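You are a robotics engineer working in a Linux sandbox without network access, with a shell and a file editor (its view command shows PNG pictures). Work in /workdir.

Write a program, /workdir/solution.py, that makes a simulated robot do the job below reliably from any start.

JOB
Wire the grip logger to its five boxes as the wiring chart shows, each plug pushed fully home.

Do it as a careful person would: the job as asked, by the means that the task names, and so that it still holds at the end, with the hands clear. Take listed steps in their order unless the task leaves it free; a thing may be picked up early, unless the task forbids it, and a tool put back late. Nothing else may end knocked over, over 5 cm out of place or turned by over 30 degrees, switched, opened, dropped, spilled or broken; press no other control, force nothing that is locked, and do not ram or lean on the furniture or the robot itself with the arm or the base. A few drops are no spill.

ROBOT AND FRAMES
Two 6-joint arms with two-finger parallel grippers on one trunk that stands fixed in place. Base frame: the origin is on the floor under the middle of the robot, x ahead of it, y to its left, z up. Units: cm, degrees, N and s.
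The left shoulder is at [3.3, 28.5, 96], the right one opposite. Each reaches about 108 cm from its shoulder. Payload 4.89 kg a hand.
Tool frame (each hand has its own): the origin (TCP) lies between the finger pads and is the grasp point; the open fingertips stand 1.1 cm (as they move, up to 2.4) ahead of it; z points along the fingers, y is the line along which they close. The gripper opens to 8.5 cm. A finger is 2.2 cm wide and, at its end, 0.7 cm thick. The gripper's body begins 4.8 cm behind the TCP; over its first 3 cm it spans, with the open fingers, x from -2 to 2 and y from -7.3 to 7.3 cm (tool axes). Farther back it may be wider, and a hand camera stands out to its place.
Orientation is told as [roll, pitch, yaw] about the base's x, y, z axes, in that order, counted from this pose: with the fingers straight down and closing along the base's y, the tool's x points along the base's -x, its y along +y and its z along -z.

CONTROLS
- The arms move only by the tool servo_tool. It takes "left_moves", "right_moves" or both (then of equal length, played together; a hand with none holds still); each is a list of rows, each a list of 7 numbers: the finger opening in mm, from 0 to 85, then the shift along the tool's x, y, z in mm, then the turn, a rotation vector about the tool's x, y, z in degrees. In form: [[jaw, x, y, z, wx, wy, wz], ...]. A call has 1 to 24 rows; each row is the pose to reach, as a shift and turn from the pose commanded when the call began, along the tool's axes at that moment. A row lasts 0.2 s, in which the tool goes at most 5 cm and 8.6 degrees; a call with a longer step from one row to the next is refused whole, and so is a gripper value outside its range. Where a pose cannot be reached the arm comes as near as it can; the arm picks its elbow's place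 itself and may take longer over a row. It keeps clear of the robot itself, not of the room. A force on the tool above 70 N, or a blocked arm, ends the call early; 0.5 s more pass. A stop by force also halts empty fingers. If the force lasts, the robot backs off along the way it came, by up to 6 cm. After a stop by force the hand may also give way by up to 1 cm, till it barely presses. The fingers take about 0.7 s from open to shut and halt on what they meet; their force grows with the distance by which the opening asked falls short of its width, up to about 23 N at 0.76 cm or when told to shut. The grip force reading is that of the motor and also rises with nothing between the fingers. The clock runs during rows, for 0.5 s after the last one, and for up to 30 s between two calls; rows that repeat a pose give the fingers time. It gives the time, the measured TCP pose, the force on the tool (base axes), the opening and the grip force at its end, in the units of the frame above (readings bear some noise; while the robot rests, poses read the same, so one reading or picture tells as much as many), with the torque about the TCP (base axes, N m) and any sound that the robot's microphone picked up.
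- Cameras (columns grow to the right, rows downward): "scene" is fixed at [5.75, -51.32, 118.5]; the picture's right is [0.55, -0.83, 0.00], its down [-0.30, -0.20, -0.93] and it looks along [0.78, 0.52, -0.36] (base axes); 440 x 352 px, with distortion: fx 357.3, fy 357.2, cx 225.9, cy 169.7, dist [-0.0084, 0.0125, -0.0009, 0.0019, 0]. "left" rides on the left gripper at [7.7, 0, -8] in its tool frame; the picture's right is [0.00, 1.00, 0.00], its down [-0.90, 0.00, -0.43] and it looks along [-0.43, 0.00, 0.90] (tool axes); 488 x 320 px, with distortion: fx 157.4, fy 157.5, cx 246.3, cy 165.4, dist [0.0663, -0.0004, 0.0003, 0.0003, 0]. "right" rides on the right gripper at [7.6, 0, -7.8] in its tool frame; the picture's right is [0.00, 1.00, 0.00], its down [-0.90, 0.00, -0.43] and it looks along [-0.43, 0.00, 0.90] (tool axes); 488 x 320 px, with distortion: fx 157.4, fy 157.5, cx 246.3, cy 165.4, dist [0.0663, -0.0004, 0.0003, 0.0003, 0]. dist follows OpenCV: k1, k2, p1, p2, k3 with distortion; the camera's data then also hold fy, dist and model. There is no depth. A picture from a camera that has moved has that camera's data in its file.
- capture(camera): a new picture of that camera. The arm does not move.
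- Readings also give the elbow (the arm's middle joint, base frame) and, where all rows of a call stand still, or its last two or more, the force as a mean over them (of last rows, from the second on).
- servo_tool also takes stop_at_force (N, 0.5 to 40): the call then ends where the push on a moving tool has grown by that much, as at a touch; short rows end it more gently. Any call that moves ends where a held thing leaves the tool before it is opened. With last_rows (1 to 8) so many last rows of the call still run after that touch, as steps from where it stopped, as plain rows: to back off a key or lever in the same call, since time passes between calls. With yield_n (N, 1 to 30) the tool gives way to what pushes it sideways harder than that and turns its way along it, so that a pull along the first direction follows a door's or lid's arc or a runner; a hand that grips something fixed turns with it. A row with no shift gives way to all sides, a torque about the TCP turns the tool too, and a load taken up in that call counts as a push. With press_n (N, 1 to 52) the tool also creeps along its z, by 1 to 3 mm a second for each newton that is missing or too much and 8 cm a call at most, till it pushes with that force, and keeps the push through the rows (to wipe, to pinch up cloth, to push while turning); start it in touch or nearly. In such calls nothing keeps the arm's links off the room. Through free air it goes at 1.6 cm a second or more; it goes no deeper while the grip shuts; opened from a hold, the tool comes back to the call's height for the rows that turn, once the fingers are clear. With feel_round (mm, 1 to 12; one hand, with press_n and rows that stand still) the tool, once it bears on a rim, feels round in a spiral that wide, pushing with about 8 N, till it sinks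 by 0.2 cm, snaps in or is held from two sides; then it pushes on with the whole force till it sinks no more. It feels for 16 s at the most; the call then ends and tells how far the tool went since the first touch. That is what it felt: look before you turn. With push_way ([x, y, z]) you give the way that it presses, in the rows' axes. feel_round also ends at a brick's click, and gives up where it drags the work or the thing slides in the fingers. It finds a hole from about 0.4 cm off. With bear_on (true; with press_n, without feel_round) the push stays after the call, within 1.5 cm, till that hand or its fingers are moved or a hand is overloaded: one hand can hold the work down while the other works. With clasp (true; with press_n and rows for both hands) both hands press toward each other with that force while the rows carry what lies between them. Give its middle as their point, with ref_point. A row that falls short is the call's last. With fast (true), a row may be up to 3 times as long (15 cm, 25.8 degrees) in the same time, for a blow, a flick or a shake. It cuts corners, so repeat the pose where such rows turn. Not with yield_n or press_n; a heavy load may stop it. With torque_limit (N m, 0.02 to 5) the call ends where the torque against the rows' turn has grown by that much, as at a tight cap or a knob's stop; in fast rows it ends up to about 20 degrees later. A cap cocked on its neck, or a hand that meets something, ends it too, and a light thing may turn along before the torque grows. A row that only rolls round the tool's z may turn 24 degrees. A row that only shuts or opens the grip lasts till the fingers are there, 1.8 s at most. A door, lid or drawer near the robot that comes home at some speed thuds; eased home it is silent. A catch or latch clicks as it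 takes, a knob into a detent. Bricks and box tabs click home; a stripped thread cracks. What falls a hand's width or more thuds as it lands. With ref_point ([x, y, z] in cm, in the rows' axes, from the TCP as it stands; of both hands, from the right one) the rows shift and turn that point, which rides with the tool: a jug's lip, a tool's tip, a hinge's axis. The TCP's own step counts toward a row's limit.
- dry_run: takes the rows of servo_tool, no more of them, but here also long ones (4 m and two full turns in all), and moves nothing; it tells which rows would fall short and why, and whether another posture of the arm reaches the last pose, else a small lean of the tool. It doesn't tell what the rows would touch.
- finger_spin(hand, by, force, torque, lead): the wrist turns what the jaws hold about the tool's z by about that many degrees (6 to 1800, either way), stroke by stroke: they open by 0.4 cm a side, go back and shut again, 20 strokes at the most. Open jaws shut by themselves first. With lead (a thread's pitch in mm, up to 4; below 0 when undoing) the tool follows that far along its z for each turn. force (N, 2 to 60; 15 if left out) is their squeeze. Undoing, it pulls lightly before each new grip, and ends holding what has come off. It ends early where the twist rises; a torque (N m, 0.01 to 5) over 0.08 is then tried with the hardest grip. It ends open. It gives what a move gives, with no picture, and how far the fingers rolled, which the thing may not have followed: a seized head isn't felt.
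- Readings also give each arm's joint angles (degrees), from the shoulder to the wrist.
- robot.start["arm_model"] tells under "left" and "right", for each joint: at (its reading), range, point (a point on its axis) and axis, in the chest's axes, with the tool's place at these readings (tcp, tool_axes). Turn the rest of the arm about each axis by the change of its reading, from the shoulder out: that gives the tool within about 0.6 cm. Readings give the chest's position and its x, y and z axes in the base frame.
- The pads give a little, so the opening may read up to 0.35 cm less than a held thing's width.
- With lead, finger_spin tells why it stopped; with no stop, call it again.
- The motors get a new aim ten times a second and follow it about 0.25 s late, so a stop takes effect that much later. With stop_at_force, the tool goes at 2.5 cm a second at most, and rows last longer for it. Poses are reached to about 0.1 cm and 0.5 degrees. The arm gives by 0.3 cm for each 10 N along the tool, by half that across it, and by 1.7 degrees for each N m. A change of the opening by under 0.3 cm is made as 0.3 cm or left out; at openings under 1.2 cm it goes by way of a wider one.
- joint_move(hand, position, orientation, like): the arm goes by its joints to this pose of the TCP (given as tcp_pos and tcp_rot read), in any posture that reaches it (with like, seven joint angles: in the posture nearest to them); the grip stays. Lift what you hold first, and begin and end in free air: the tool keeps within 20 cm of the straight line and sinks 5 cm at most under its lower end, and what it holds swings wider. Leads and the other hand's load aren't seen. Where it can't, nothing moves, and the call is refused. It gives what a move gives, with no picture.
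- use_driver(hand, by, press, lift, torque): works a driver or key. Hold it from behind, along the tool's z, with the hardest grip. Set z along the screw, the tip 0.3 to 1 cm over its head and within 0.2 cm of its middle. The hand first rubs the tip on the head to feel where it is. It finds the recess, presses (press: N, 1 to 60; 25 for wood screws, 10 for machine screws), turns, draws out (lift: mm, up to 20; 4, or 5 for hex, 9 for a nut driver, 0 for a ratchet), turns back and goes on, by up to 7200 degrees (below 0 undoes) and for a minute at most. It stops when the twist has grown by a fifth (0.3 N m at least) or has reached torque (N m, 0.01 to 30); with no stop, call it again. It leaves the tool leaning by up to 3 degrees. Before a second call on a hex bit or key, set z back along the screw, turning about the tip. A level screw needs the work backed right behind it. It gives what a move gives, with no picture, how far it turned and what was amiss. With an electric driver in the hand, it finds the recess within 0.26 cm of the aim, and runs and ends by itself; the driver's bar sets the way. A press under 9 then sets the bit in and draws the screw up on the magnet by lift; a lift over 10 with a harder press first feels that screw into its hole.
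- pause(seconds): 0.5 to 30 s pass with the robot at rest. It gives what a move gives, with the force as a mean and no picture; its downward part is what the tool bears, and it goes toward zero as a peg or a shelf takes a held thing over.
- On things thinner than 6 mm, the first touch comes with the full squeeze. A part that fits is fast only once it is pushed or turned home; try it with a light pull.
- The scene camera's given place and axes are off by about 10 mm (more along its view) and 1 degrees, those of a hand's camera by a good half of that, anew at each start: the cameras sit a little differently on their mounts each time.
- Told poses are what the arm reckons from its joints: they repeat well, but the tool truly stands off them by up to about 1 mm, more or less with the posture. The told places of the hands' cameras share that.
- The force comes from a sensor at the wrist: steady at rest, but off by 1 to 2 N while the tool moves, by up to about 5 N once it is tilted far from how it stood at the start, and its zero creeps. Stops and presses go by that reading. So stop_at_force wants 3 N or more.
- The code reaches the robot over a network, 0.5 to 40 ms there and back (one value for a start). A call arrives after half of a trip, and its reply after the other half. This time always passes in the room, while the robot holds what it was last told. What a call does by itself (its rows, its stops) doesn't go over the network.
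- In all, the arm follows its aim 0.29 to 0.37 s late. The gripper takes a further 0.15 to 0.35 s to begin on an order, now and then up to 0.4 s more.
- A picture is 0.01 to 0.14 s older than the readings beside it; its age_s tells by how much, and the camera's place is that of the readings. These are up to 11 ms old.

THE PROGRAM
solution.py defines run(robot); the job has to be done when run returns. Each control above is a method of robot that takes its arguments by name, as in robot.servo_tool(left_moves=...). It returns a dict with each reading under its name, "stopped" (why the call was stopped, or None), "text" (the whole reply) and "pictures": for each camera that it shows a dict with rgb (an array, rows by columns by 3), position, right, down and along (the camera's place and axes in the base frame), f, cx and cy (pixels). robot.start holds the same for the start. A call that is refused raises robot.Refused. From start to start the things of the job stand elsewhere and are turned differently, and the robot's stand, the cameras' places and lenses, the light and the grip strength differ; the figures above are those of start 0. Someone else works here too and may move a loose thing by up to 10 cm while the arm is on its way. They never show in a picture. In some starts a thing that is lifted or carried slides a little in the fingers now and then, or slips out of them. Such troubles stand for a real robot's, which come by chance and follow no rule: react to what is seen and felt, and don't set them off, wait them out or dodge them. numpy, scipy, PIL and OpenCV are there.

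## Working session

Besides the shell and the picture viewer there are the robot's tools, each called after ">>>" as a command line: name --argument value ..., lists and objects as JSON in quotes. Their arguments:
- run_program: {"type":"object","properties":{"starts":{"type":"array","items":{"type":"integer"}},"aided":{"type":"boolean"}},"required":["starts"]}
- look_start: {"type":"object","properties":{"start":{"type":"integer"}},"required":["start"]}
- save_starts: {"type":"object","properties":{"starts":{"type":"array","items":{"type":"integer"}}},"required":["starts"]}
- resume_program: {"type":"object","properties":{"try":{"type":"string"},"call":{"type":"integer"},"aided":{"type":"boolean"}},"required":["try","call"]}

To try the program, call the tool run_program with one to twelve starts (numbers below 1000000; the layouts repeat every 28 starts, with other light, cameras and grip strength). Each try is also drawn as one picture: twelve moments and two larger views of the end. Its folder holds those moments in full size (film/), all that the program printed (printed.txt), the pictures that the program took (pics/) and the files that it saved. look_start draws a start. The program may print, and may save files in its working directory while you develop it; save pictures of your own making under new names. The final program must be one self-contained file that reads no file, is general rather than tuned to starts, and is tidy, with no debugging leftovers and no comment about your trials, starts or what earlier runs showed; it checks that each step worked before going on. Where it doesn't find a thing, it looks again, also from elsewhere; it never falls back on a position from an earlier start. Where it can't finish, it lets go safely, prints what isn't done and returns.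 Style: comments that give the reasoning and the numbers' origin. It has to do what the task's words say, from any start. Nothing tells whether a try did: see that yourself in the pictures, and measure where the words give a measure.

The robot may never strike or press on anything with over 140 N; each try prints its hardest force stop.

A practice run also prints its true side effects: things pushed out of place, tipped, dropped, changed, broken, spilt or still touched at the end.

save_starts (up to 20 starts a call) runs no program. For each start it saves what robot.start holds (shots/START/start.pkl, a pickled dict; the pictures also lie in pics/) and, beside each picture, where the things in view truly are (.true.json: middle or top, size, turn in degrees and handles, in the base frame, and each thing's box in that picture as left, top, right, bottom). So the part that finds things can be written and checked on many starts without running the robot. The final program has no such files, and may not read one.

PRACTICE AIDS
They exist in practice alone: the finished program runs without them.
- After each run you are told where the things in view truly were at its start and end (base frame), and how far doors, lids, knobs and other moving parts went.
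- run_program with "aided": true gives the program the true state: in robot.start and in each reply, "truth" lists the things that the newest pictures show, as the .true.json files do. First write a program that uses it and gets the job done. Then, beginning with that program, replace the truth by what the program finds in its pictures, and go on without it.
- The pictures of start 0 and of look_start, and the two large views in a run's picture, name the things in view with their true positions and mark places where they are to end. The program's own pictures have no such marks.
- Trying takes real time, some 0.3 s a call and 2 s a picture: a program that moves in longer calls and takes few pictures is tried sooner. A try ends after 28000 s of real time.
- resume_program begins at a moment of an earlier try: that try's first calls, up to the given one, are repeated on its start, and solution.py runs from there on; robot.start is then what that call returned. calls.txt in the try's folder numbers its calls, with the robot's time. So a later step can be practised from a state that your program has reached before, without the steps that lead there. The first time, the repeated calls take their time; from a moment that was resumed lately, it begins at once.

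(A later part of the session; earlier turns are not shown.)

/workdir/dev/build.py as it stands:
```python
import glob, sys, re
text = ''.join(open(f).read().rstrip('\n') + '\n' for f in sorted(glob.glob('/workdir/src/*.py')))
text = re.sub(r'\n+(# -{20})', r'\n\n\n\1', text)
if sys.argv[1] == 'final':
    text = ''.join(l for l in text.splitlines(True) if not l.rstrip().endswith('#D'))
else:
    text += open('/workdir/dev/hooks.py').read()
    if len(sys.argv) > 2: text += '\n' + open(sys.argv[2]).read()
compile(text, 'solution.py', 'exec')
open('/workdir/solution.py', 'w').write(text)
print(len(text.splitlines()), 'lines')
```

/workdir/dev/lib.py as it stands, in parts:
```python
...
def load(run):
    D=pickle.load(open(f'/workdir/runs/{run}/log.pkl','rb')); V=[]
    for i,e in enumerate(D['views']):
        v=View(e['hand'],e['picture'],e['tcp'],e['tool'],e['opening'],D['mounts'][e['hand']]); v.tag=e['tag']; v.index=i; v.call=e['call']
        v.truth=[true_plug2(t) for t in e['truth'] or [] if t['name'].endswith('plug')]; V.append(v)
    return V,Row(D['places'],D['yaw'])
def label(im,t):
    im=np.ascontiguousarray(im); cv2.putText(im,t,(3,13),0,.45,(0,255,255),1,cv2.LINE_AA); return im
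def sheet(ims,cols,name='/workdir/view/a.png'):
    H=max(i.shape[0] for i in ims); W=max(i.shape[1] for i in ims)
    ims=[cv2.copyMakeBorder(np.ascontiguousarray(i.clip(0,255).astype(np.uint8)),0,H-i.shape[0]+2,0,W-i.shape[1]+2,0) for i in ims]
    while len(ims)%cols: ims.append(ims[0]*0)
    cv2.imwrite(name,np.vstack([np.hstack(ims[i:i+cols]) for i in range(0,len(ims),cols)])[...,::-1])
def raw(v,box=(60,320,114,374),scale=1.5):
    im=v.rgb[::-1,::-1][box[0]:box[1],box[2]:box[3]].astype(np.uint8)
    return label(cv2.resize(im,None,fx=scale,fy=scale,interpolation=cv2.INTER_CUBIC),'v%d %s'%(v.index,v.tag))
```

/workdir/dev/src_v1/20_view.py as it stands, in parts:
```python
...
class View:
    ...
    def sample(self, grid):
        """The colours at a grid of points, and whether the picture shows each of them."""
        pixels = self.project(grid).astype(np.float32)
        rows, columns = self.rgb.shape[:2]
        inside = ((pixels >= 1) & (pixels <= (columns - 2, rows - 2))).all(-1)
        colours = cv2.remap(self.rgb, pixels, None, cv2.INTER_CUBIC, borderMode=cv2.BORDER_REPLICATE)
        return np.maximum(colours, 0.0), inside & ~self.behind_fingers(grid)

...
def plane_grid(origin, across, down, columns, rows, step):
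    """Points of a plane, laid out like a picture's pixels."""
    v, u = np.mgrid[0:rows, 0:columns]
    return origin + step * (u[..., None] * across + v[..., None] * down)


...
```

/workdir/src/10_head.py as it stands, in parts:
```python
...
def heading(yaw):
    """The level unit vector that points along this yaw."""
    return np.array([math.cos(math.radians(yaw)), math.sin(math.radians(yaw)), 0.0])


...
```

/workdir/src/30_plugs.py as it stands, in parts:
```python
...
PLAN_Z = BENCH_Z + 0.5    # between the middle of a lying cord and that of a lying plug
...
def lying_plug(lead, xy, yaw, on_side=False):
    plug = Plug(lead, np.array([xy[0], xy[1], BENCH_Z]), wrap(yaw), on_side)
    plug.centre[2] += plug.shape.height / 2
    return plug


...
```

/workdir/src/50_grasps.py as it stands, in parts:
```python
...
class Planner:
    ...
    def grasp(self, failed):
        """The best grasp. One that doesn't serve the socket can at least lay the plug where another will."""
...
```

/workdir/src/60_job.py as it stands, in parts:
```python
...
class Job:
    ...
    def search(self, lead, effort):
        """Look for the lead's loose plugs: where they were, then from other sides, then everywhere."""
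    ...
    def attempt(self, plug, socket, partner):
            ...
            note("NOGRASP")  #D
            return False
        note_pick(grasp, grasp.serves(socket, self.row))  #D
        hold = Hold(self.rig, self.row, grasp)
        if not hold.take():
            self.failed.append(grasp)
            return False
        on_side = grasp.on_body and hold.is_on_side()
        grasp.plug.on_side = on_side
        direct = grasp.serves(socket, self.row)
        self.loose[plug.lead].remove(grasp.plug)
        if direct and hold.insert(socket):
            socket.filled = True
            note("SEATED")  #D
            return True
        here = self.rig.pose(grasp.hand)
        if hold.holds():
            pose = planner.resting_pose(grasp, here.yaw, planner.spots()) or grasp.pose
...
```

```bash
cd /workdir; python3 - <<'EOF'
p='/workdir/src/60_job.py'; s=open(p).read()
s=s.replace("""        grasp.plug.on_side = on_side
""","""        # The fingers tell better than the picture whether the plug lay flat, and so how high it is held.
        grasp.offset[2] += lying_plug(plug.lead, plug.centre, 0.0, on_side).centre[2] - grasp.plug.centre[2]
        grasp.plug.on_side = on_side
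""")
open(p,'w').write(s)
EOF
cat > dev/story.py <<'EOF'
import sys,re,glob
# one line per attempt
runs=[r.split('/')[-1] for a in sys.argv[1:] for r in sorted(glob.glob('/workdir/runs/'+a+'*'))]
for run in runs:
    print('==',run); cur=''; gaps=''
    for l in open('/workdir/runs/'+run+'/dev.txt'):
        l=re.sub(r'\s+',' ',l.strip()).replace('[ ','[').replace(' ]',']'); w=l.split(' ')
        if len(w)<3: continue
        k=w[2]; v=re.search(r' (v\d+)',l); v=v.group(1) if v else ''
        off=re.search(r'off \[(\S+) (\S+) (\S+)\] dyaw (\S+) pitch (\S+)',l)
        odd=off and (abs(float(off[4]))>3 or abs(float(off[5]))>2); off='(%.1f%s)'%(float(off[1]),' y%s p%s'%(off[4],off[5]) if odd else '') if off else ''
        F=re.search(r'F \[(\S+) (\S+) (\S+)\] w (\S+)',l)
        if k=='TASK':
            if cur: print(cur)
            m=re.search(r'TASK (\w+) \[(\S+) (\S+) \S+\] (.*)',l); cur='%s %s %s(%.0f,%.0f) %s:'%(w[0],w[1],m[1][0],float(m[2]),float(m[3]),m[4].replace('FINGER','F'))
        elif k=='stock': last=v
        elif k=='pick':
            a,b=' '.join(w[3:]).split('|'); cur+=' '+last+' '+a.replace('yaw','').replace(' t6','').strip()+(' {%s}'%' '.join(x.split(':')[1] for x in b.split()) if ':0' not in b.split()[0] else '')
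        elif k=='down' and float(F[3])>4: cur+=' downF%s'%F[3]
        elif k=='shut': cur+=' w%s%s'%(F[4],off)
        elif k=='before': cur+=' b%s'%off
        elif k=='push': cur+=' P%s/%.0f'%(w[3],float(w[4]))
        elif k=='pull': cur+=' %.0fN'%float(w[4])
        elif k=='lay': m=re.search(r'\[(\S+) (\S+) \S+\] (\S+) (\S+)',l); cur+=' lay(%.0f,%.0f,%s%s)'%(float(m[1]),float(m[2]),m[3],' roll'+m[4] if float(m[4]) else '')
        elif k=='gap':
            m=re.search(r'gap (.*) v\d+ m(\S+) short (\S+) aside (\S+) true (.*)',l); t=m[5].strip('[').split(' ')[0]
            cur+=('\n  gaps' if 'gaps' not in cur else '')+' %s:%s/%s/%s'%(m[1][:2]+m[1][-1],m[2],m[3],t)
        elif k=='STOP': cur+=' STOP:'+l.split(':',1)[-1][:22]
        elif k=='SEATED': cur+=' OK'
        elif k=='TEXT' and 'thud' in l: cur+=' thud'
        elif k.isupper() and k!='TEXT': cur+=' '+k+(' '+v if v else '')
        elif k in ('Traceback','File') or 'Error' in l: print(l)
    print(cur)
EOF
export OMP_NUM_THREADS=1 OPENBLAS_NUM_THREADS=1; python3 dev/build.py dev; for s in 1 2; do python3 dev/mock.py $s 0.25; done
```

```text
1418 lines
Not done: red lead in LEFT FINGER, yellow lead in RIGHT FINGER, green lead in NETWORK
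clock 2130.79999999999 calls 1711 views 523
Not done: red lead in LEFT FINGER, yellow lead in CH B
clock 784.6000000000014 calls 635 views 172
```

>>> run_program --starts '[0,1,2,5]' --aided true

```text
start 0: the program ran to its end; ended at 731 s after 420 calls; force stops 0; side effects: none; picture: runs/011_start0/film.png
truly, at the start (base frame, cm): black lead middle [76.2, 17.5, 74.2]; black plug middle [67.5, 12.8, 74.6], turned 83.0 degrees; black plug middle [68.9, 24.2, 74.6], turned 83.0 degrees; red lead middle [86.4, 30.6, 77.6]; red plug middle [77.2, 25.2, 74.7], turned 84.0 degrees; red plug middle [78.3, 36.5, 74.7], turned 84.0 degrees; yellow lead middle [79.4, -1.2, 74.3]; yellow plug middle [71.3, -8.5, 74.7], turned 101.0 degrees; yellow plug middle [69.2, 2.7, 74.7], turned 101.0 degrees; white lead middle [82.8, -38.5, 74.2]; white plug middle [81.0, -46.6, 74.5], turned 97.0 degrees; white plug middle [79.1, -33.9, 74.5], turned 84.0 degrees; green lead middle [79.3, -15.4, 74.2]; green plug middle [76.0, -24.5, 74.6], turned 124.0 degrees; green plug middle [69.6, -15.1, 74.6], turned 124.0 degrees
truly, at the end (base frame, cm): black lead middle [77.7, 17.9, 76.0]; black plug middle [85.1, 6.8, 77.6], turned -90.0 degrees; black plug middle [85.1, 29.5, 77.6], turned -90.0 degrees; red lead middle [76.2, 13.2, 77.8]; red plug middle [85.9, 2.4, 77.6], turned -90.0 degrees; red plug middle [85.9, 17.5, 77.6], turned -90.0 degrees; yellow lead middle [76.0, -11.2, 75.4]; yellow plug middle [85.9, -20.5, 77.6], turned -90.0 degrees; yellow plug middle [85.9, -2.0, 77.6], turned -90.0 degrees; white lead middle [76.1, -18.5, 75.9]; white plug middle [85.0, -30.5, 77.6], turned -90.0 degrees; white plug middle [85.0, -6.4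, 77.6], turned -90.0 degrees; green lead middle [79.0, -24.4, 76.1]; green plug middle [85.1, -40.4, 77.6], turned -94.0 degrees; green plug middle [85.2, -10.8, 77.6], turned -90.0 degrees
All ten plugs are home.

start 1: the program ran to its end; ended at 563 s after 335 calls; force stops 0; side effects: none; picture: runs/011_start1/film.png
truly, at the start (base frame, cm): black lead middle [82.7, 7.4, 74.4]; black plug middle [80.6, -0.2, 74.6], turned 94.0 degrees; black plug middle [79.9, 11.1, 74.6], turned 94.0 degrees; red lead middle [78.3, 25.3, 74.3]; red plug middle [69.1, 19.0, 74.7], turned 94.0 degrees; red plug middle [68.3, 30.3, 74.7], turned 94.0 degrees; yellow lead middle [77.7, -8.7, 74.3]; yellow plug middle [68.4, -14.5, 74.7], turned 91.0 degrees; yellow plug middle [68.3, -3.1, 74.7], turned 91.0 degrees; white lead middle [81.9, -47.5, 74.4]; white plug middle [74.8, -56.5, 74.5], turned 86.0 degrees; white plug middle [75.0, -45.1, 74.6], turned 86.0 degrees; green lead middle [76.9, -32.7, 74.3]; green plug middle [67.0, -38.4, 74.6], turned 54.0 degrees; green plug middle [73.7, -29.5, 74.7], turned 57.0 degrees
truly, at the end (base frame, cm): black lead middle [77.1, 14.1, 75.7]; black plug middle [85.0, 1.8, 77.5], turned -90.0 degrees; black plug middle [85.1, 24.5, 77.6], turned -90.0 degrees; red lead middle [75.3, 4.9, 75.5]; red plug middle [85.9, -2.6, 77.6], turned -90.0 degrees; red plug middle [85.9, 12.5, 77.6], turned -90.0 degrees; yellow lead middle [76.0, -16.3, 75.4]; yellow plug middle [85.9, -25.5, 77.6], turned -90.0 degrees; yellow plug middle [85.9, -7.0, 77.6], turned -90.0 degrees; white lead middle [77.0, -22.9, 75.8]; white plug middle [85.1, -35.5, 77.6], turned -90.0 degrees; white plug middle [85.0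, -11.4, 77.6], turned -90.0 degrees; green lead middle [79.1, -29.3, 76.2]; green plug middle [85.3, -45.5, 77.6], turned -90.0 degrees; green plug middle [85.2, -15.8, 77.6], turned -90.0 degrees
All ten plugs are home.

start 2: the program ran to its end; ended at 646 s after 377 calls; force stops 0; side effects: none; picture: runs/011_start2/film.png
truly, at the start (base frame, cm): black lead middle [82.2, 7.2, 74.2]; black plug middle [78.4, 3.1, 74.6], turned 94.0 degrees; black plug middle [77.6, 14.5, 74.6], turned 94.0 degrees; red lead middle [81.4, 36.0, 74.3]; red plug middle [75.6, 26.5, 74.7], turned 118.0 degrees; red plug middle [70.3, 36.6, 74.7], turned 118.0 degrees; yellow lead middle [80.1, -9.8, 74.3]; yellow plug middle [70.1, -14.4, 74.7], turned 84.0 degrees; yellow plug middle [71.4, -3.1, 74.7], turned 84.0 degrees; white lead middle [82.1, -43.6, 74.2]; white plug middle [78.9, -49.9, 74.5], turned 107.0 degrees; white plug middle [75.6, -38.9, 74.5], turned 107.0 degrees; green lead middle [80.9, -25.6, 74.2]; green plug middle [74.1, -30.4, 74.6], turned 66.0 degrees; green plug middle [78.7, -20.0, 74.6], turned 66.0 degrees
truly, at the end (base frame, cm): black lead middle [76.3, 13.2, 75.6]; black plug middle [85.1, 1.8, 77.6], turned -90.0 degrees; red lead middle [75.3, 4.8, 75.5]; red plug middle [85.9, -2.6, 77.6], turned -90.0 degrees; red plug middle [85.9, 12.5, 77.6], turned -90.0 degrees; yellow lead middle [76.4, -16.5, 75.3]; yellow plug middle [85.9, -25.5, 77.6], turned -90.0 degrees; yellow plug middle [85.9, -7.0, 77.6], turned -90.0 degrees; white lead middle [80.0, -25.0, 76.7]; white plug middle [85.0, -35.5, 77.6], turned -90.0 degrees; white plug middle [85.0, -11.4, 77.6], turned 90.0 degrees; green lead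 middle [77.4, -30.0, 75.8]; green plug middle [85.2, -45.5, 77.6], turned -90.0 degrees; green plug middle [85.2, -15.8, 77.6], turned -90.0 degrees
All ten plugs are home.

start 5: the program ran to its end; ended at 1327 s after 742 calls; force stops 2, the hardest at 70 N; side effects: none; picture: runs/011_start5/film.png
truly, at the start (base frame, cm): black lead middle [81.8, 12.6, 74.2]; black plug middle [76.5, 6.4, 74.6], turned 98.0 degrees; black plug middle [74.9, 17.7, 74.6], turned 98.0 degrees; red lead middle [84.6, 28.1, 74.3]; red plug middle [78.7, 23.9, 74.8], turned 114.0 degrees; red plug middle [74.0, 34.3, 74.7], turned 114.0 degrees; yellow lead middle [82.6, -4.4, 74.3]; yellow plug middle [75.2, -9.2, 74.7], turned 77.0 degrees; yellow plug middle [77.8, 1.9, 74.7], turned 77.0 degrees; white lead middle [82.8, -38.7, 74.4]; white plug middle [80.5, -48.6, 74.5], turned 108.0 degrees; white plug middle [78.8, -41.1, 74.8], turned 134.0 degrees; green lead middle [82.8, -21.1, 74.7]; green plug middle [84.4, -27.3, 74.7], turned 121.0 degrees; green plug middle [78.6, -17.4, 74.6], turned 120.0 degrees
truly, at the end (base frame, cm): black lead middle [80.3, 15.0, 77.4]; black plug middle [85.1, 6.8, 77.6], turned -90.0 degrees; black plug middle [85.1, 29.5, 77.6], turned -90.0 degrees; red lead middle [78.5, 8.8, 76.9]; red plug middle [85.9, 2.4, 77.6], turned -47.0 degrees; red plug middle [85.9, 17.5, 77.6], turned -90.0 degrees; yellow lead middle [76.8, -10.7, 76.1]; yellow plug middle [85.9, -20.5, 77.6], turned -90.0 degrees; yellow plug middle [85.9, -2.0, 77.6], turned -90.0 degrees; white lead middle [82.2, -28.6, 75.7]; white plug middle [85.0, -30.5, 77.6], turned -90.0 degrees; white plug middle [83.0, -18.0, 74.5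], turned 124.0 degrees; green lead middle [78.9, -27.9, 76.5]; green plug middle [85.2, -40.5, 77.6], turned -90.0 degrees; green plug middle [85.2, -10.8, 77.6], turned -90.0 degrees
Not done: white lead in VIDEO
```

```bash
cd /workdir; python3 dev/story.py 011_
```

```text
== 011_start0
47 c23 g(76,-24) -146 NETWORK: v15 R -146 a-0.6 D w1.52(0.9) b(0.9) P0.01/24 -5N P0.01/24 OK
84 c45 g(68,-16) 135 NET: v19 R 135 a-0.6 D w1.52(1.0) b(1.0) P0.07/22 -5N P0.07/23 OK
120 c67 y(72,-8) -169 RIGHT F: v23 R 11 a-0.4 B w1.52(-0.2 y-180 p0) lay(73,-14,40)
143 c80 y(72,-14) -139 RIGHT F: v27 R -141 a-0.4 D w1.48(0.7) b(0.6) P0.01/24 -7N P-0.01/23 OK
184 c105 y(69,3) 130 CH B: v31 L 128 a-0.4 D w1.52(0.6) b(0.5) P-0.12/24 -7N P-0.12/23 OK
223 c129 w(78,-34) 177 VIDEO: v35 R -5 a1.5 B {13^ 11^ 4^ 15^ 11} w1.72(1.8 y179 p0) lay(77,-24,-40)
246 c142 w(78,-26) 131 VIDEO: v39 R 128 a-0.6 D {2^ 1^ 2 5^ 28} w1.76(0.9) b(0.9) P0.61/22 0N FEEL v42 P0.3/23 1N BLOCKED v43 lay(73,-18,128)
306 c169 w(74,-28) -177 CAMERA: v46 R -172 a-0.6 D {2^ 3^ 4^ 5^ 14} w1.72(1.0) b(0.9) P0.01/22 -3N P0.0/24 OK
347 c192 w(69,-14) 126 VIDEO: v50 R 126 a-0.6 D {1^ 3^ 4^ 3 6} w1.68(1.0) b(0.9) P0.03/23 -6N P0.02/23 OK
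382 c213 b(69,24) 173 SUPPLY: v54 L 169 a-0.6 D w1.32(0.8) b(0.7) P-0.22/23 -2N FEEL v57 P-0.31/25 -3N P-0.31/24 OK
442 c243 b(67,13) 175 POWER: v59 L -185 a-0.6 D w1.28(0.8) b(0.7) P-0.14/24 -7N P-0.15/23 OK
480 c266 r(78,25) 173 CH A: v63 L -7 a0.5 B {7^ 1 2 10^ 7 3} w1.64(0.5 y179 p0)
499 c276 r(78,25) 171 CH A: v66 L -9 a-0.4 B {1^ 8^ 2 7^ 30 3} w1.52(-1.0 y-180 p-1) lay(76,13,40) STOP: the force on the tool
525 c289 r(76,12) -117 CH A: v70 L -115 a0.5 {26^ 14^ 21^ 42^ 32 15} w1.52(-0.3) lay(69,11,-115)
550 c302 r(70,12) -128 CH A: v74 L -128 a-0.4 D {1^ 1 2 26^ 19 3} w1.52(0.7) b(0.6) P-0.06/24 -6N P-0.05/25 OK
588 c326 r(77,36) 106 LEFT F: v78 L 106 a-0.4 D w1.48(0.5) b(0.6) P-0.16/24 -7N P-0.16/22 OK
  gaps SUY:-0.42/-0.51/None LER:0.59/0.18/-0.02 POR:0.41/0.27/-0.03 CHA:0.58/0.11/-0.01 CHB:0.62/0.16/-0.02 VIO:0.64/0.16/0.03 NET:0.62/0.15/0.03 RIR:0.58/0.15/-0.03 CAA:0.62/0.13/0.01 NEK:0.55/0.19/0.08
634 c358 b(86,29) 0 AGAIN SUPPLY: w0.0
647 c365 b(86,7) 0 AGAIN POWER: w1.32(1.1) P0.21/22 -3N P0.2/22
665 c378 b(65,7) 128 SUPPLY: v89 L 135 a-0.6 D w1.32(0.8) b(0.8) P-0.06/24 -6N P-0.1/24 OK
  gaps SUY:0.41/0.21/-0.04 LER:0.59/0.20/-0.02 POR:0.40/0.26/-0.03 CHA:0.56/0.08/-0.01 CHB:0.61/0.17/-0.02 VIO:0.64/0.15/0.03 NET:0.62/0.16/0.03 RIR:0.59/0.16/-0.03 CAA:0.61/0.12/0.01 NEK:0.54/0.16/0.08
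710 c408 b(86,7) 0 AGAIN POWER: w1.32(1.1) P0.18/24 -6N P0.18/24
== 011_start1
46 c23 g(74,-29) 146 NET: v15 R 146 a-0.6 D {10^ 22^ 23^ 12^ 18} w1.48(0.9 y0 p-3) b(0.8 y0 p-5) P0.38/22 -6N P0.37/22 OK
82 c44 g(67,-38) -180 NETWORK: v19 R -180 a-0.6 D w1.48(1.1) b(1.0) P0.12/24 -4N P0.12/24 OK
121 c67 y(69,-14) -180 RIGHT F: v23 R 2 a-0.4 B w1.48(-0.2 y-180 p0) lay(73,-20,40)
143 c80 y(72,-20) -139 RIGHT F: v27 R -141 a-0.4 D w1.48(1.1) b(1.0) P0.26/23 -7N P0.25/26 OK
183 c105 y(68,-3) 135 CH B: v31 R 133 a-0.4 D w1.51(0.6) b(0.7) P0.06/22 -6N P0.03/26 OK
221 c129 w(75,-45) 178 VIDEO: v35 R -5 a-0.6 B w1.72(-0.3 y180 p2) lay(73,-39,-40)
246 c142 w(73,-39) 140 VIDEO: v39 R 139 a-0.6 D w1.72(0.8) b(0.9) P-0.03/26 -6N P-0.03/26 OK
286 c164 w(74,-43) -131 CAMERA: v43 R -133 a-0.6 D w1.72(1.3) b(1.1) P0.24/24 -7N P0.23/26 OK
321 c185 b(80,11) -176 SUPPLY: v47 L 5 a-0.6 B {2^ 2^ 3^ 5^ 15} w1.27(-0.6 y-180 p0) lay(79,14,-40)
347 c198 b(79,14) 146 SUPPLY: v51 L 146 a-0.6 D w1.33(0.7) b(0.8) P-0.01/25 -6N P-0.01/22 OK
382 c219 b(80,1) -133 POWER: v55 L 47 a-0.6 B w1.33(-0.7 y179 p0) lay(79,2,47)
402 c232 b(78,1) -137 POWER: v59 L -137 a-0.6 D w1.27(0.9) b(0.9) P0.07/23 -4N P0.07/23 OK
436 c253 r(70,19) -173 CH A: v63 L -175 a-0.4 D {1^ 2^ 3^ 5^ 12 5} w1.51(0.6) b(0.6) P-0.06/24 -6N P-0.08/24 OK
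479 c279 r(68,26) 110 LEFT F: v67 L 110 a-0.4 D w1.48(0.5) b(0.5) P-0.13/26 -8N P-0.12/25 OK
  gaps SUY:0.35/0.01/0.05 LER:0.50/-0.12/-0.01 POR:0.40/0.10/0.08 CHA:0.65/0.12/0. CHB:0.63/0.16/-0.01 VIO:0.63/0.13/-0.06 NET:0.75/0.70/0.48 RIR:0.65/0.33/-0. CAA:0.68/0.16/-0.08 NEK:0.61/0.01/-0.09
527 c311 g(87,-16) 0 AGAIN NET: w1.51(1.0) P0.19/22 -4N P0.18/22
545 c323 y(86,-25) 0 AGAIN RIGHT F: w1.51(0.9) P0.3/23 -8N P0.29/25
== 011_start2
47 c23 g(74,-30) 155 NETWORK: v15 R -25 a-0.6 B w1.52(-0.4 y180 p0) lay(73,-33,40)
72 c36 g(73,-33) -169 NETWORK: v19 R -169 a-0.6 D w1.52(1.0) b(0.9) P-0.08/24 -5N P-0.08/25 OK
109 c58 g(77,-20) 113 NET: v23 R 113 a-0.6 D w1.52(0.8) b(0.9) P-0.02/25 -8N P-0.01/24 OK
142 c79 y(71,-14) 173 RIGHT F: v27 R -7 a-0.4 B w1.52(-0.1 y180 p-1) lay(76,-20,40)
165 c92 y(75,-20) -140 RIGHT F: v31 R -140 a-0.4 D w1.52(0.7) b(0.6) P-0.02/24 -6N P-0.02/24 OK
204 c117 y(72,-3) 140 CH B: v35 R 141 a-0.4 D w1.52(0.7) b(0.7) P-0.01/22 -6N P-0.01/27 OK
244 c142 w(75,-39) -164 VIDEO: v39 R 18 a-0.6 B w1.73(-0.3 y179 p0) lay(79,-30,-40)
271 c155 w(76,-34) 173 VIDEO: v43 R 169 a-0.6 D w1.81(0.8)
293 c165 w(76,-34) 173 VIDEO: v46 R -7 a0.5 B {7 1^ 3^ 4^ 14} w1.81(0.8 y-179 p0)
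310 c175 w(76,-34) 176 VIDEO: v50 R 169 a-0.6 D {8^ 8^ 3^ 4^ 14} w1.81(0.8)
338 c188 w(79,-50) -164 CAMERA: v53 R -162 a-0.6 D w1.67(0.8) b(0.8) P-0.15/22 -3N P-0.16/22 OK
375 c210 w(75,-34) 178 VIDEO: v57 R -2 a1.5 B {17^ 10^ 4^ 6^ 18} w1.73(2.0 y179 p0) lay(68,-33,-40)
399 c223 w(70,-34) 115 VIDEO: v61 R 115 a-0.6 D w1.67(0.7 y-180 p0) b(0.6 y-179 p0) P0.01/26 -7N P0.02/24 OK
433 c243 b(78,15) -176 SUPPLY: v65 L 5 a-0.6 B w1.31(-0.5 y-180 p-1) lay(79,20,-40)
458 c256 b(78,20) 153 SUPPLY: v69 L 155 a-0.6 D w1.31(0.8) b(0.7) P-0.15/22 -7N P-0.16/24 OK
493 c277 b(76,4) -117 POWER: v73 L -117 a-0.6 D w1.27(1.0) b(0.9) P-0.01/23 -7N P-0.01/23 OK
524 c297 r(76,27) -151 CH A: v77 L -151 a-0.4 D w1.52(0.8) b(0.6) P-0.06/24 -7N P-0.05/25 OK
565 c322 r(69,24) 108 LEFT F: v81 L 108 a-0.4 D w1.52(0.7) b(0.6) P-0.11/26 -8N P-0.09/24 OK
  gaps SUY:0.40/0.18/-0.05 LER:0.60/0.16/-0.04 POR:0.40/0.18/-0.08 CHA:0.56/0.09/-0.06 CHB:0.64/0.21/-0.06 VIO:0.65/0.22/0.3 NET:0.60/0.11/0. RIR:0.47/0.26/-0.07 CAA:0.58/0.36/-0.03 NEK:0.59/0.07/-0.06
612 c354 y(86,-25) 0 AGAIN RIGHT F: w1.52(0.9) P0.2/25 -6N P0.19/26
629 c365 w(86,-35) 0 AGAIN CAMERA: w1.73(1.3) P0.35/26 -7N P0.36/26
== 011_start5
50 c23 g(85,-27) -147 NETWORK: v15 R 31 t24 a1.5 B w1.53(2.3 y180 p0) lay(73,-34,31) STOP: the held thing left t
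69 c35 g(82,-28) -155 NETWORK: v19 R -155 t-8 a-0.6 D w1.48(0.6) b(0.6) P0.08/24 -8N P0.07/24 OK
105 c57 g(76,-23) 146 NET: v23 R 146 a-0.6 D w1.53(0.8) b(0.9) P-0.04/23 -3N P-0.04/25 OK
141 c80 y(76,-9) 165 RIGHT F: v27 R -15 a-0.4 B w1.48(-0.2 y180 p0) lay(76,-15,40)
165 c93 y(75,-16) -151 RIGHT F: v31 R -144 a-0.4 D w1.53(0.6 y1 p15) b(0.5 y0 p15) P2.69/25 -1N STOP: it sank and bears aga FEEL v34 P2.11/25 -7N P2.12/23 REGRIP P2.17/-1 REGRIP P2.17/-0 OK
215 c125 y(77,1) 101 CH B: v36 L 101 a-0.4 D w1.48(0.5) b(0.6) P-0.12/22 -6N P-0.14/24 OK
254 c149 w(79,-41) -137 VIDEO: v40 R 45 a-0.6 B {1^ 2^ 2 11^ 20} w1.81(-0.3 y-179 p3)
273 c159 w(79,-41) -137 VIDEO: v43 R 45 a0.5 B {8^ 2^ 2 10^ 17} w1.76(0.8 y-180 p3) lay(78,-29,-40)
299 c172 w(78,-31) 139 VIDEO: v47 R 131 a-0.6 D {3^ 3^ 3^ 5^ 31} w1.72(0.8 y0 p8) b(0.8 y0 p8) P0.54/23 1N FEEL v50 P0.4/25 1N BLOCKED v51 lay(79,-29,131)
362 c201 w(78,-28) 139 VIDEO: v54 R 124 a-0.6 D w1.68(0.9 y0 p18) b(0.8 y0 p15) P0.64/24 -0N STOP: it sank and bears aga FEEL v57 P0.28/22 1N BLOCKED v58 lay(79,-29,124)
419 c230 w(78,-44) -175 CAMERA: v61 R -173 a-0.6 D w1.68(0.8) b(0.9) P-0.12/23 -8N P-0.13/24 OK
458 c252 w(76,-26) 104 VIDEO: v66 R -77 a-0.6 D {1^ 1 2^ 8^ 40} w1.68(0.8 y180 p0) b(0.7 y180 p0) P0.84/23 -0N FEEL v69 P0.68/23 -3N P0.58/24 REGRIP P0.5/-2 REGRIP P0.45/-2 OK
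531 c288 b(75,18) -173 SUPPLY: v71 L 7 a-0.6 B w1.27(-0.6 y-179 p0) lay(73,21,-40)
555 c301 b(73,21) 164 SUPPLY: v75 L 164 a-0.6 D w1.27(0.8) b(0.9) P0.01/24 -6N P0.01/24 OK
590 c322 b(75,6) -115 POWER: v79 L -115 a-0.6 D w1.32(1.1) b(1.0) P0.06/24 -5N P0.05/22 OK
621 c342 r(80,24) -155 CH A: v83 L -155 a-0.4 D {2^ 12^ 3^ 23^ 36 4} w1.53(0.8) STOP: the force on the tool LOST
644 c353 r(80,23) -151 CH A: v86 L -151 a-0.4 D {1^ 2^ 4^ 23^ 41 10} w1.53(0.9) STOP: the force on the tool lay(76,12,-151)
672 c367 r(75,11) -137 CH A: v90 L -137 a1.7 {12^ 12^ 4^ 8^ 9 18} w1.48(-1.4) lay(77,1,-137)
698 c380 r(76,28) 146 LEFT F: v94 L 149 a-0.4 D w1.53(0.7) b(0.6) P-0.06/24 -6N P-0.06/24 OK
735 c405 r(78,3) -137 CH A: v98 L -139 a-0.4 D {6^ 4^ 4^ 7^ 15 8} w2.11(0.8 y5 p-5)
755 c415 r(78,2) -144 CH A: v101 L -148 a0.5 {13^ 3^ 5^ 6^ 22 9} w1.6(1.1 y107 p-3)
780 c425 r(77,2) -151 CH A: v104 L -151 a1.7 {17^ 14^ 4^ 11^ 26 10} w1.53(-0.3 y100 p-4) lay(77,-1,-151)
809 c438 r(78,0) -142 CH A: NOGRASP
842 c451 r(78,0) -141 CH A: NOGRASP
876 c464 r(78,0) -141 CH A: v120 L -144 a1.7 {6^ 5^ 3^ 18^ 27 17} w1.53(-0.3 y96 p-5) lay(68,5,-140)
920 c483 r(69,6) -155 CH A: v124 L -155 a-0.4 D w1.53(2.4 y-147 p0) b(1.0 y-54 p0) P-0.09/26 -8N P-0.08/23 OK
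  gaps SUY:-0.45/-0.53/None LER:0.58/0.17/0.01 POR:0.33/0.19/-0.05 CHA:0.65/0.27/-0.82 CHB:0.60/0.22/-0.05 VIO:-0.07/-0.37/None NET:0.43/0.38/0.02 RIR:0.06/2.46/None CAA:0.67/0.23/-0.06 NEK:0.57/0.08/-0.1
972 c516 b(87,30) 0 AGAIN SUPPLY: w0.0
984 c523 r(86,2) 0 AGAIN CH A: w1.53(1.6 y71 p-1) P0.29/23 -4N P0.29/23
999 c534 w(86,-6) 0 AGAIN VIDEO: w0.0(0.7)
1012 c541 g(86,-11) 0 AGAIN NET: w1.53(1.1) P0.33/23 -8N P0.32/24
1027 c552 y(86,-21) 0 AGAIN RIGHT F: w0.0
1038 c561 y(82,-21) -52 RIGHT F: v138 R -50 t12 a-0.4 D {10^ 11 8^ 32^ 38 45} w1.53(1.0) b(1.0) P0.13/22 1N STOP: it sank and bears aga FEEL v141 P0.09/22 0N BLOCKED v142 lay(69,-20,-90)
1091 c594 y(69,-21) -95 RIGHT F: v145 R -95 a-0.4 D w1.48(0.8) b(0.8) P0.04/22 -6N P0.04/24 OK
1125 c618 w(83,-18) -146 VIDEO: NOGRASP
1128 c620 w(83,-18) -144 VIDEO: NOGRASP
1132 c622 w(83,-18) -144 VIDEO: NOGRASP
1135 c624 w(83,-18) -144 VIDEO: NOGRASP
1139 c626 w(83,-18) -144 VIDEO: NOGRASP
1142 c628 w(83,-18) -144 VIDEO: NOGRASP
1145 c630 w(83,-18) -144 VIDEO: NOGRASP
1149 c632 w(83,-18) -146 VIDEO: NOGRASP
1153 c634 w(83,-18) -144 VIDEO: NOGRASP
1156 c636 w(83,-18) -144 VIDEO: NOGRASP
1158 c638 w(83,-18) -144 VIDEO: NOGRASP
1162 c640 w(83,-18) -144 VIDEO: NOGRASP
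1165 c642 w(83,-18) -144 VIDEO: NOGRASP
1168 c644 w(83,-18) -144 VIDEO: NOGRASP
1174 c646 b(68,3) 144 SUPPLY: v163 L 152 a-0.6 D w1.27(0.8 y1 p11) b(0.7 y0 p11) P0.44/24 -5N P0.46/22 REGRIP P-0.67/9 REGRIP P-0.14/22 OK
  gaps SUY:0.37/0.19/0.02 LER:0.58/0.16/0.01 POR:0.29/0.21/-0.05 CHA:0.60/0.10/-0.3 CHB:0.57/0.15/-0.05 NET:0.59/0.13/0.02 RIR:0.57/0.12/-0.06 CAA:0.66/0.21/-0.06 NEK:0.57/0.06/-0.1
1230 c683 b(86,7) 0 AGAIN POWER: w1.32(0.8) P-0.09/23 -5N P-0.1/23
1251 c696 w(83,-18) -144 VIDEO: NOGRASP
1254 c698 w(83,-18) -144 VIDEO: NOGRASP
1256 c700 w(83,-18) -144 VIDEO: NOGRASP
1260 c702 w(83,-18) -144 VIDEO: NOGRASP
1263 c704 w(83,-18) -144 VIDEO: NOGRASP
1266 c706 w(83,-18) -144 VIDEO: NOGRASP
1268 c708 w(83,-18) -144 VIDEO: NOGRASP
1272 c710 w(83,-18) -144 VIDEO: NOGRASP
1275 c712 w(83,-18) -144 VIDEO: NOGRASP
1279 c714 w(83,-18) -144 VIDEO: NOGRASP
1282 c716 w(83,-18) -144 VIDEO: NOGRASP
1285 c718 w(83,-18) -144 VIDEO: NOGRASP
1288 c720 w(83,-18) -144 VIDEO: NOGRASP
1291 c722 w(83,-18) -144 VIDEO: NOGRASP
  gaps SUY:0.34/0.24/0.02 LER:0.57/0.20/0.01 POR:0.30/0.16/-0.05 CHA:0.60/0.09/-0.29 CHB:0.61/0.14/-0.05 NET:0.61/0.18/0.02 RIR:0.58/0.16/-0.06 CAA:0.67/0.18/-0.06 NEK:0.58/0.24/-0.1
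1306 c730 b(86,7) 0 AGAIN POWER: w1.32(0.8) P-0.06/23 -6N P-0.07/23
```

View /workdir/runs/011_start1/film.png

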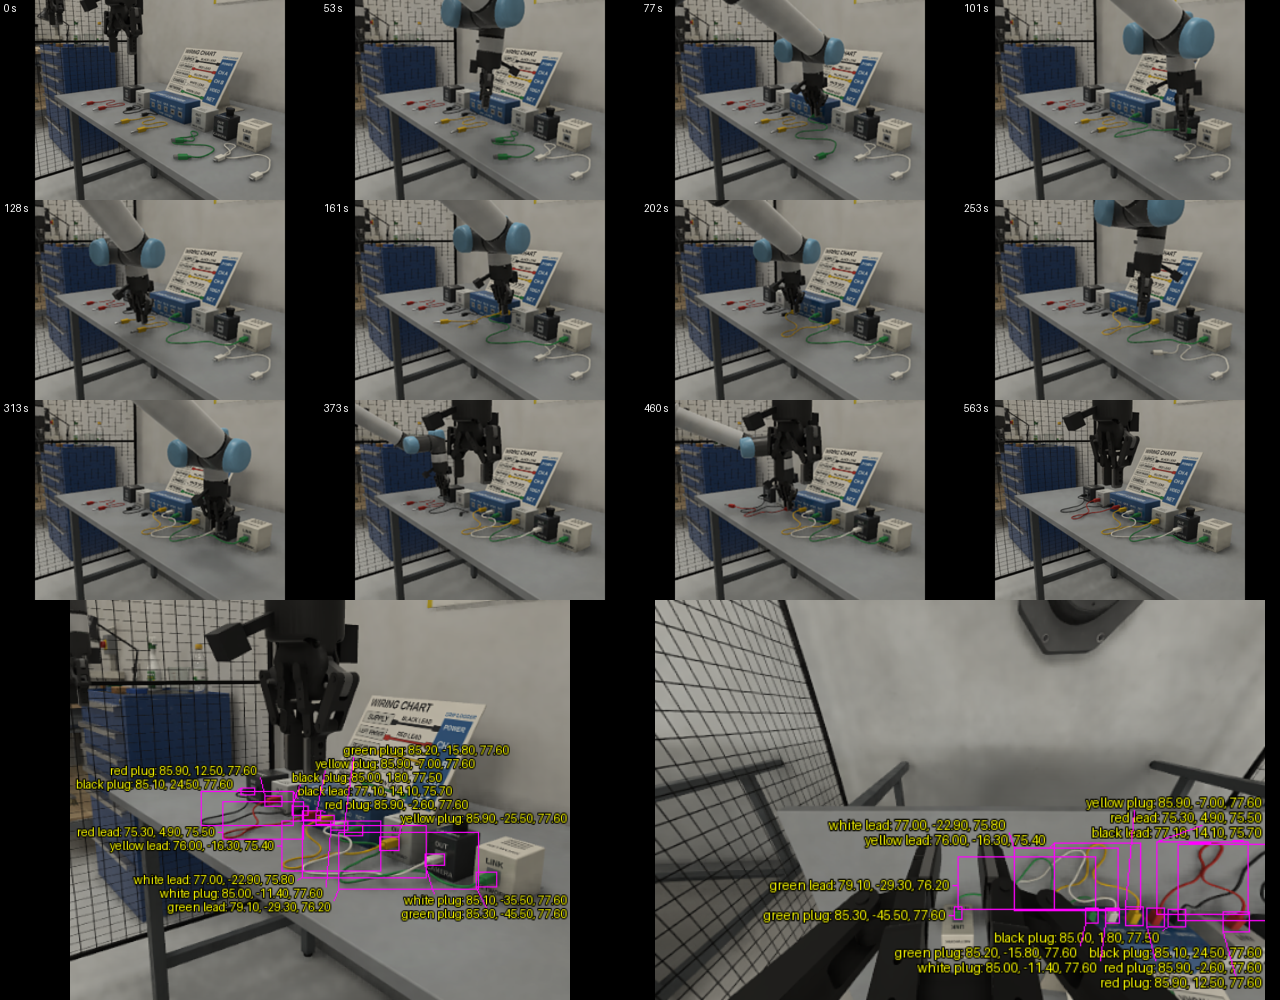

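```bash
cd /workdir; export OMP_NUM_THREADS=1 OPENBLAS_NUM_THREADS=1; cat > dev/pl.py <<'EOF'
# plan crops: python3 dev/pl.py COLS HALF RUN:i@x,y ...   (raw picture if no @)
exec(open('/workdir/dev/lib.py').read())
ims=[]; C={}; half=float(sys.argv[2]); N=280
for a in sys.argv[3:]:
    if ':' in a: run,a=a.split(':')
    if run not in C: C[run]=load(run)
    V,row=C[run]
    if '@' in a:
        i,xy=a.split('@'); xy=[float(t) for t in xy.split(',')]
    else: i=a; xy=None
    v=V[int(i)]
    if xy is None: ims.append(raw(v,scale=N/260)); continue
    g=plane_grid(np.array([xy[0]+half,xy[1]+half,PLAN_Z+.3]),heading(-90),heading(180),N,N,2*half/N)
    c,sh=v.sample(g); c=c*min(150/np.median(c[sh]),2) if sh.any() else c
    ims.append(label(c.clip(0,255).astype(np.uint8),'%s v%s %s'%(run.split('start')[1],i,v.tag)))
sheet(ims,int(sys.argv[1]))
EOF
python3 dev/pl.py 4 11 011_start5:31@77,-15 32 47@77,-30 48 54@77,-30 55 66@76,-26 67 82@81,26 83@81,26 85@81,26 89@81,20 011_start2:43@76,-34 44 011_start0:39@77,-25 40
```

```text
(no output)
```

View /workdir/view/a.png

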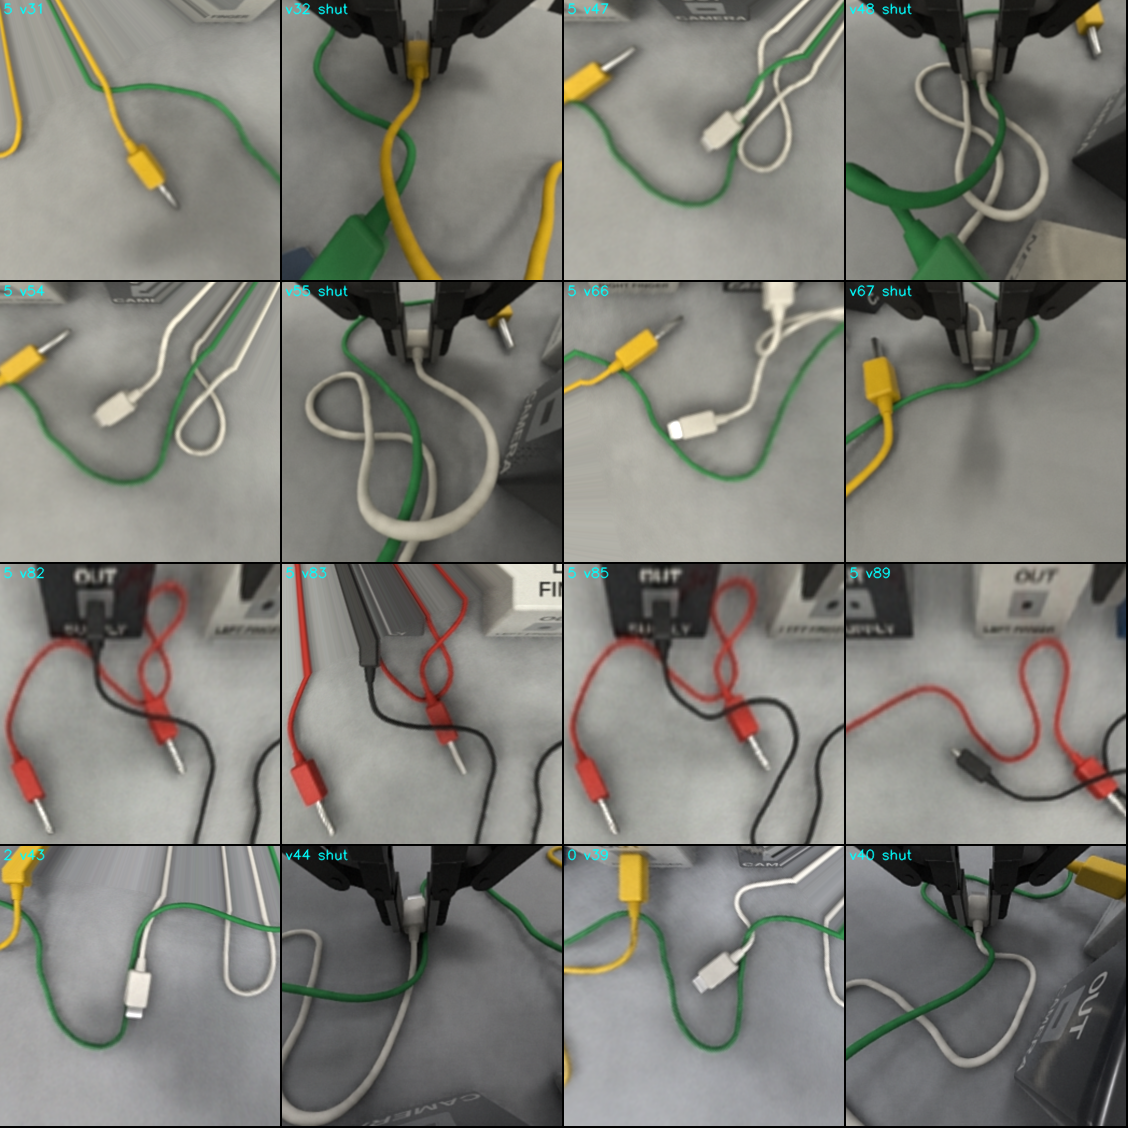

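```bash
cd /workdir; grep -E " c(9[6-9]|10[0-9]|11[0-9]|34[4-9]|35[0-2]|2[5-9]|3[01]) " runs/011_start5/dev.txt | tr -s ' ' | cut -c1-260 | grep -v stock; python3 dev/pl.py 4 11 011_start5:33 34 84 16
```

```text
 55 c25 pick R yaw31 t24 a1.5 B | -0.6:0^ 0.5:1 1.5:2 -1.6:20^ -2.8:74
 61 c27 down [ 82.49 -28.45 76.9 ] F [-0.3 0.8 -0.9] w 2.6 
 62 c29 shut [ 82.49 -28.45 76.89] F [-0.3 1. -0.9] w 1.53 v16 TRUE green [ 84.44 -27.27 74.7 ] off [ 2.28 -0.01 -2.19] dyaw 180 pitch 0
 62 c29 lay [ 73.23 -34.38 76.89] 31 0.0
 62 c30 STOP stopped in row 7 (right hand): the held thing left the tool; the commanded pose is now the measured one
 64 c30 carried [ 78.49 -28.88 83.53] F [-0.4 0.7 -1.1] w 0.0 stopped in row 7 (right hand): the held thing left 
 64 c31 laid [ 78.49 -28.88 83.53] F [-0.4 0.7 -1.1] w 0.0 stopped in row 7 (right hand): the held thing left v17
 176 c97 down [ 75.37 -15.13 76.72] F [-0.5 0.6 0.9] w 2.65 
 178 c99 shut [ 75.37 -15.13 76.72] F [-0.5 0.6 0.8] w 1.53 v32 TRUE yellow [ 74.89 -15.48 74.97] off [ 0.59 0. -1.75] dyaw 1 pitch 15
 184 c101 carried [ 80.54 -20.51 82.04] F [-0.4 0.5 0.4] w 1.53 
 186 c103 before [ 80.54 -20.46 79.56] F [-0.8 0.1 0. ] w 1.53 v33 TRUE yellow [ 81.03 -20.4 77.77] off [ 0.49 0.06 -1.79] dyaw 0 pitch 15
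 189 c106 push 2.69 24.9 1.48
 190 c107 pull 2.88 -0.8
 190 c108 STOP stopped in row 2 (right hand): it sank and bears again, or is held from two sides; the commanded pose is now the measured one
 195 c109 FEEL [ 82.13 -20.57 80.04] F [-1. 1.1 0. ] w 1.48 stopped in row 2 (right hand): it sank and bears a v34 TRUE yellow [ 82.63 -20.5 78.17] off [ 0.5 0.07 -1.87] dyaw 0 pitch 15
 197 c110 push 2.11 25.4 1.48
 198 c111 pull 2.17 -6.6
 199 c112 push 2.12 22.9 1.48
 199 c112 REGRIP
 205 c116 push 2.17 -0.6 0.0
 205 c116 REGRIP
 628 c344 pick L yaw-155 t6 a-0.4 D | -0.4:2^ 0.5:12^ 1.7:3^ -1.8:23^ -3.0:36 2.9:4
 633 c346 down [80.14 24.77 77.08] F [1.4 1.3 2.4] w 2.65 
 635 c348 shut [80.17 24.79 77.04] F [1.5 1.5 2.6] w 1.53 v84 TRUE red [79.52 24.38 74.8 ] off [ 0.77 0.1 -2.24] dyaw 0 pitch 0
 635 c349 STOP stopped in row 6 (left hand): the force on the tool passed its limit at 70 N (the readings are from after the stop); the commanded pose is now the measured one
 636 c349 carried [80.19 24.85 82.17] F [ 0.2 0.4 -0.6] w 0.28 stopped in row 6 (left hand): the force on the too 
 636 c349 LOST
```

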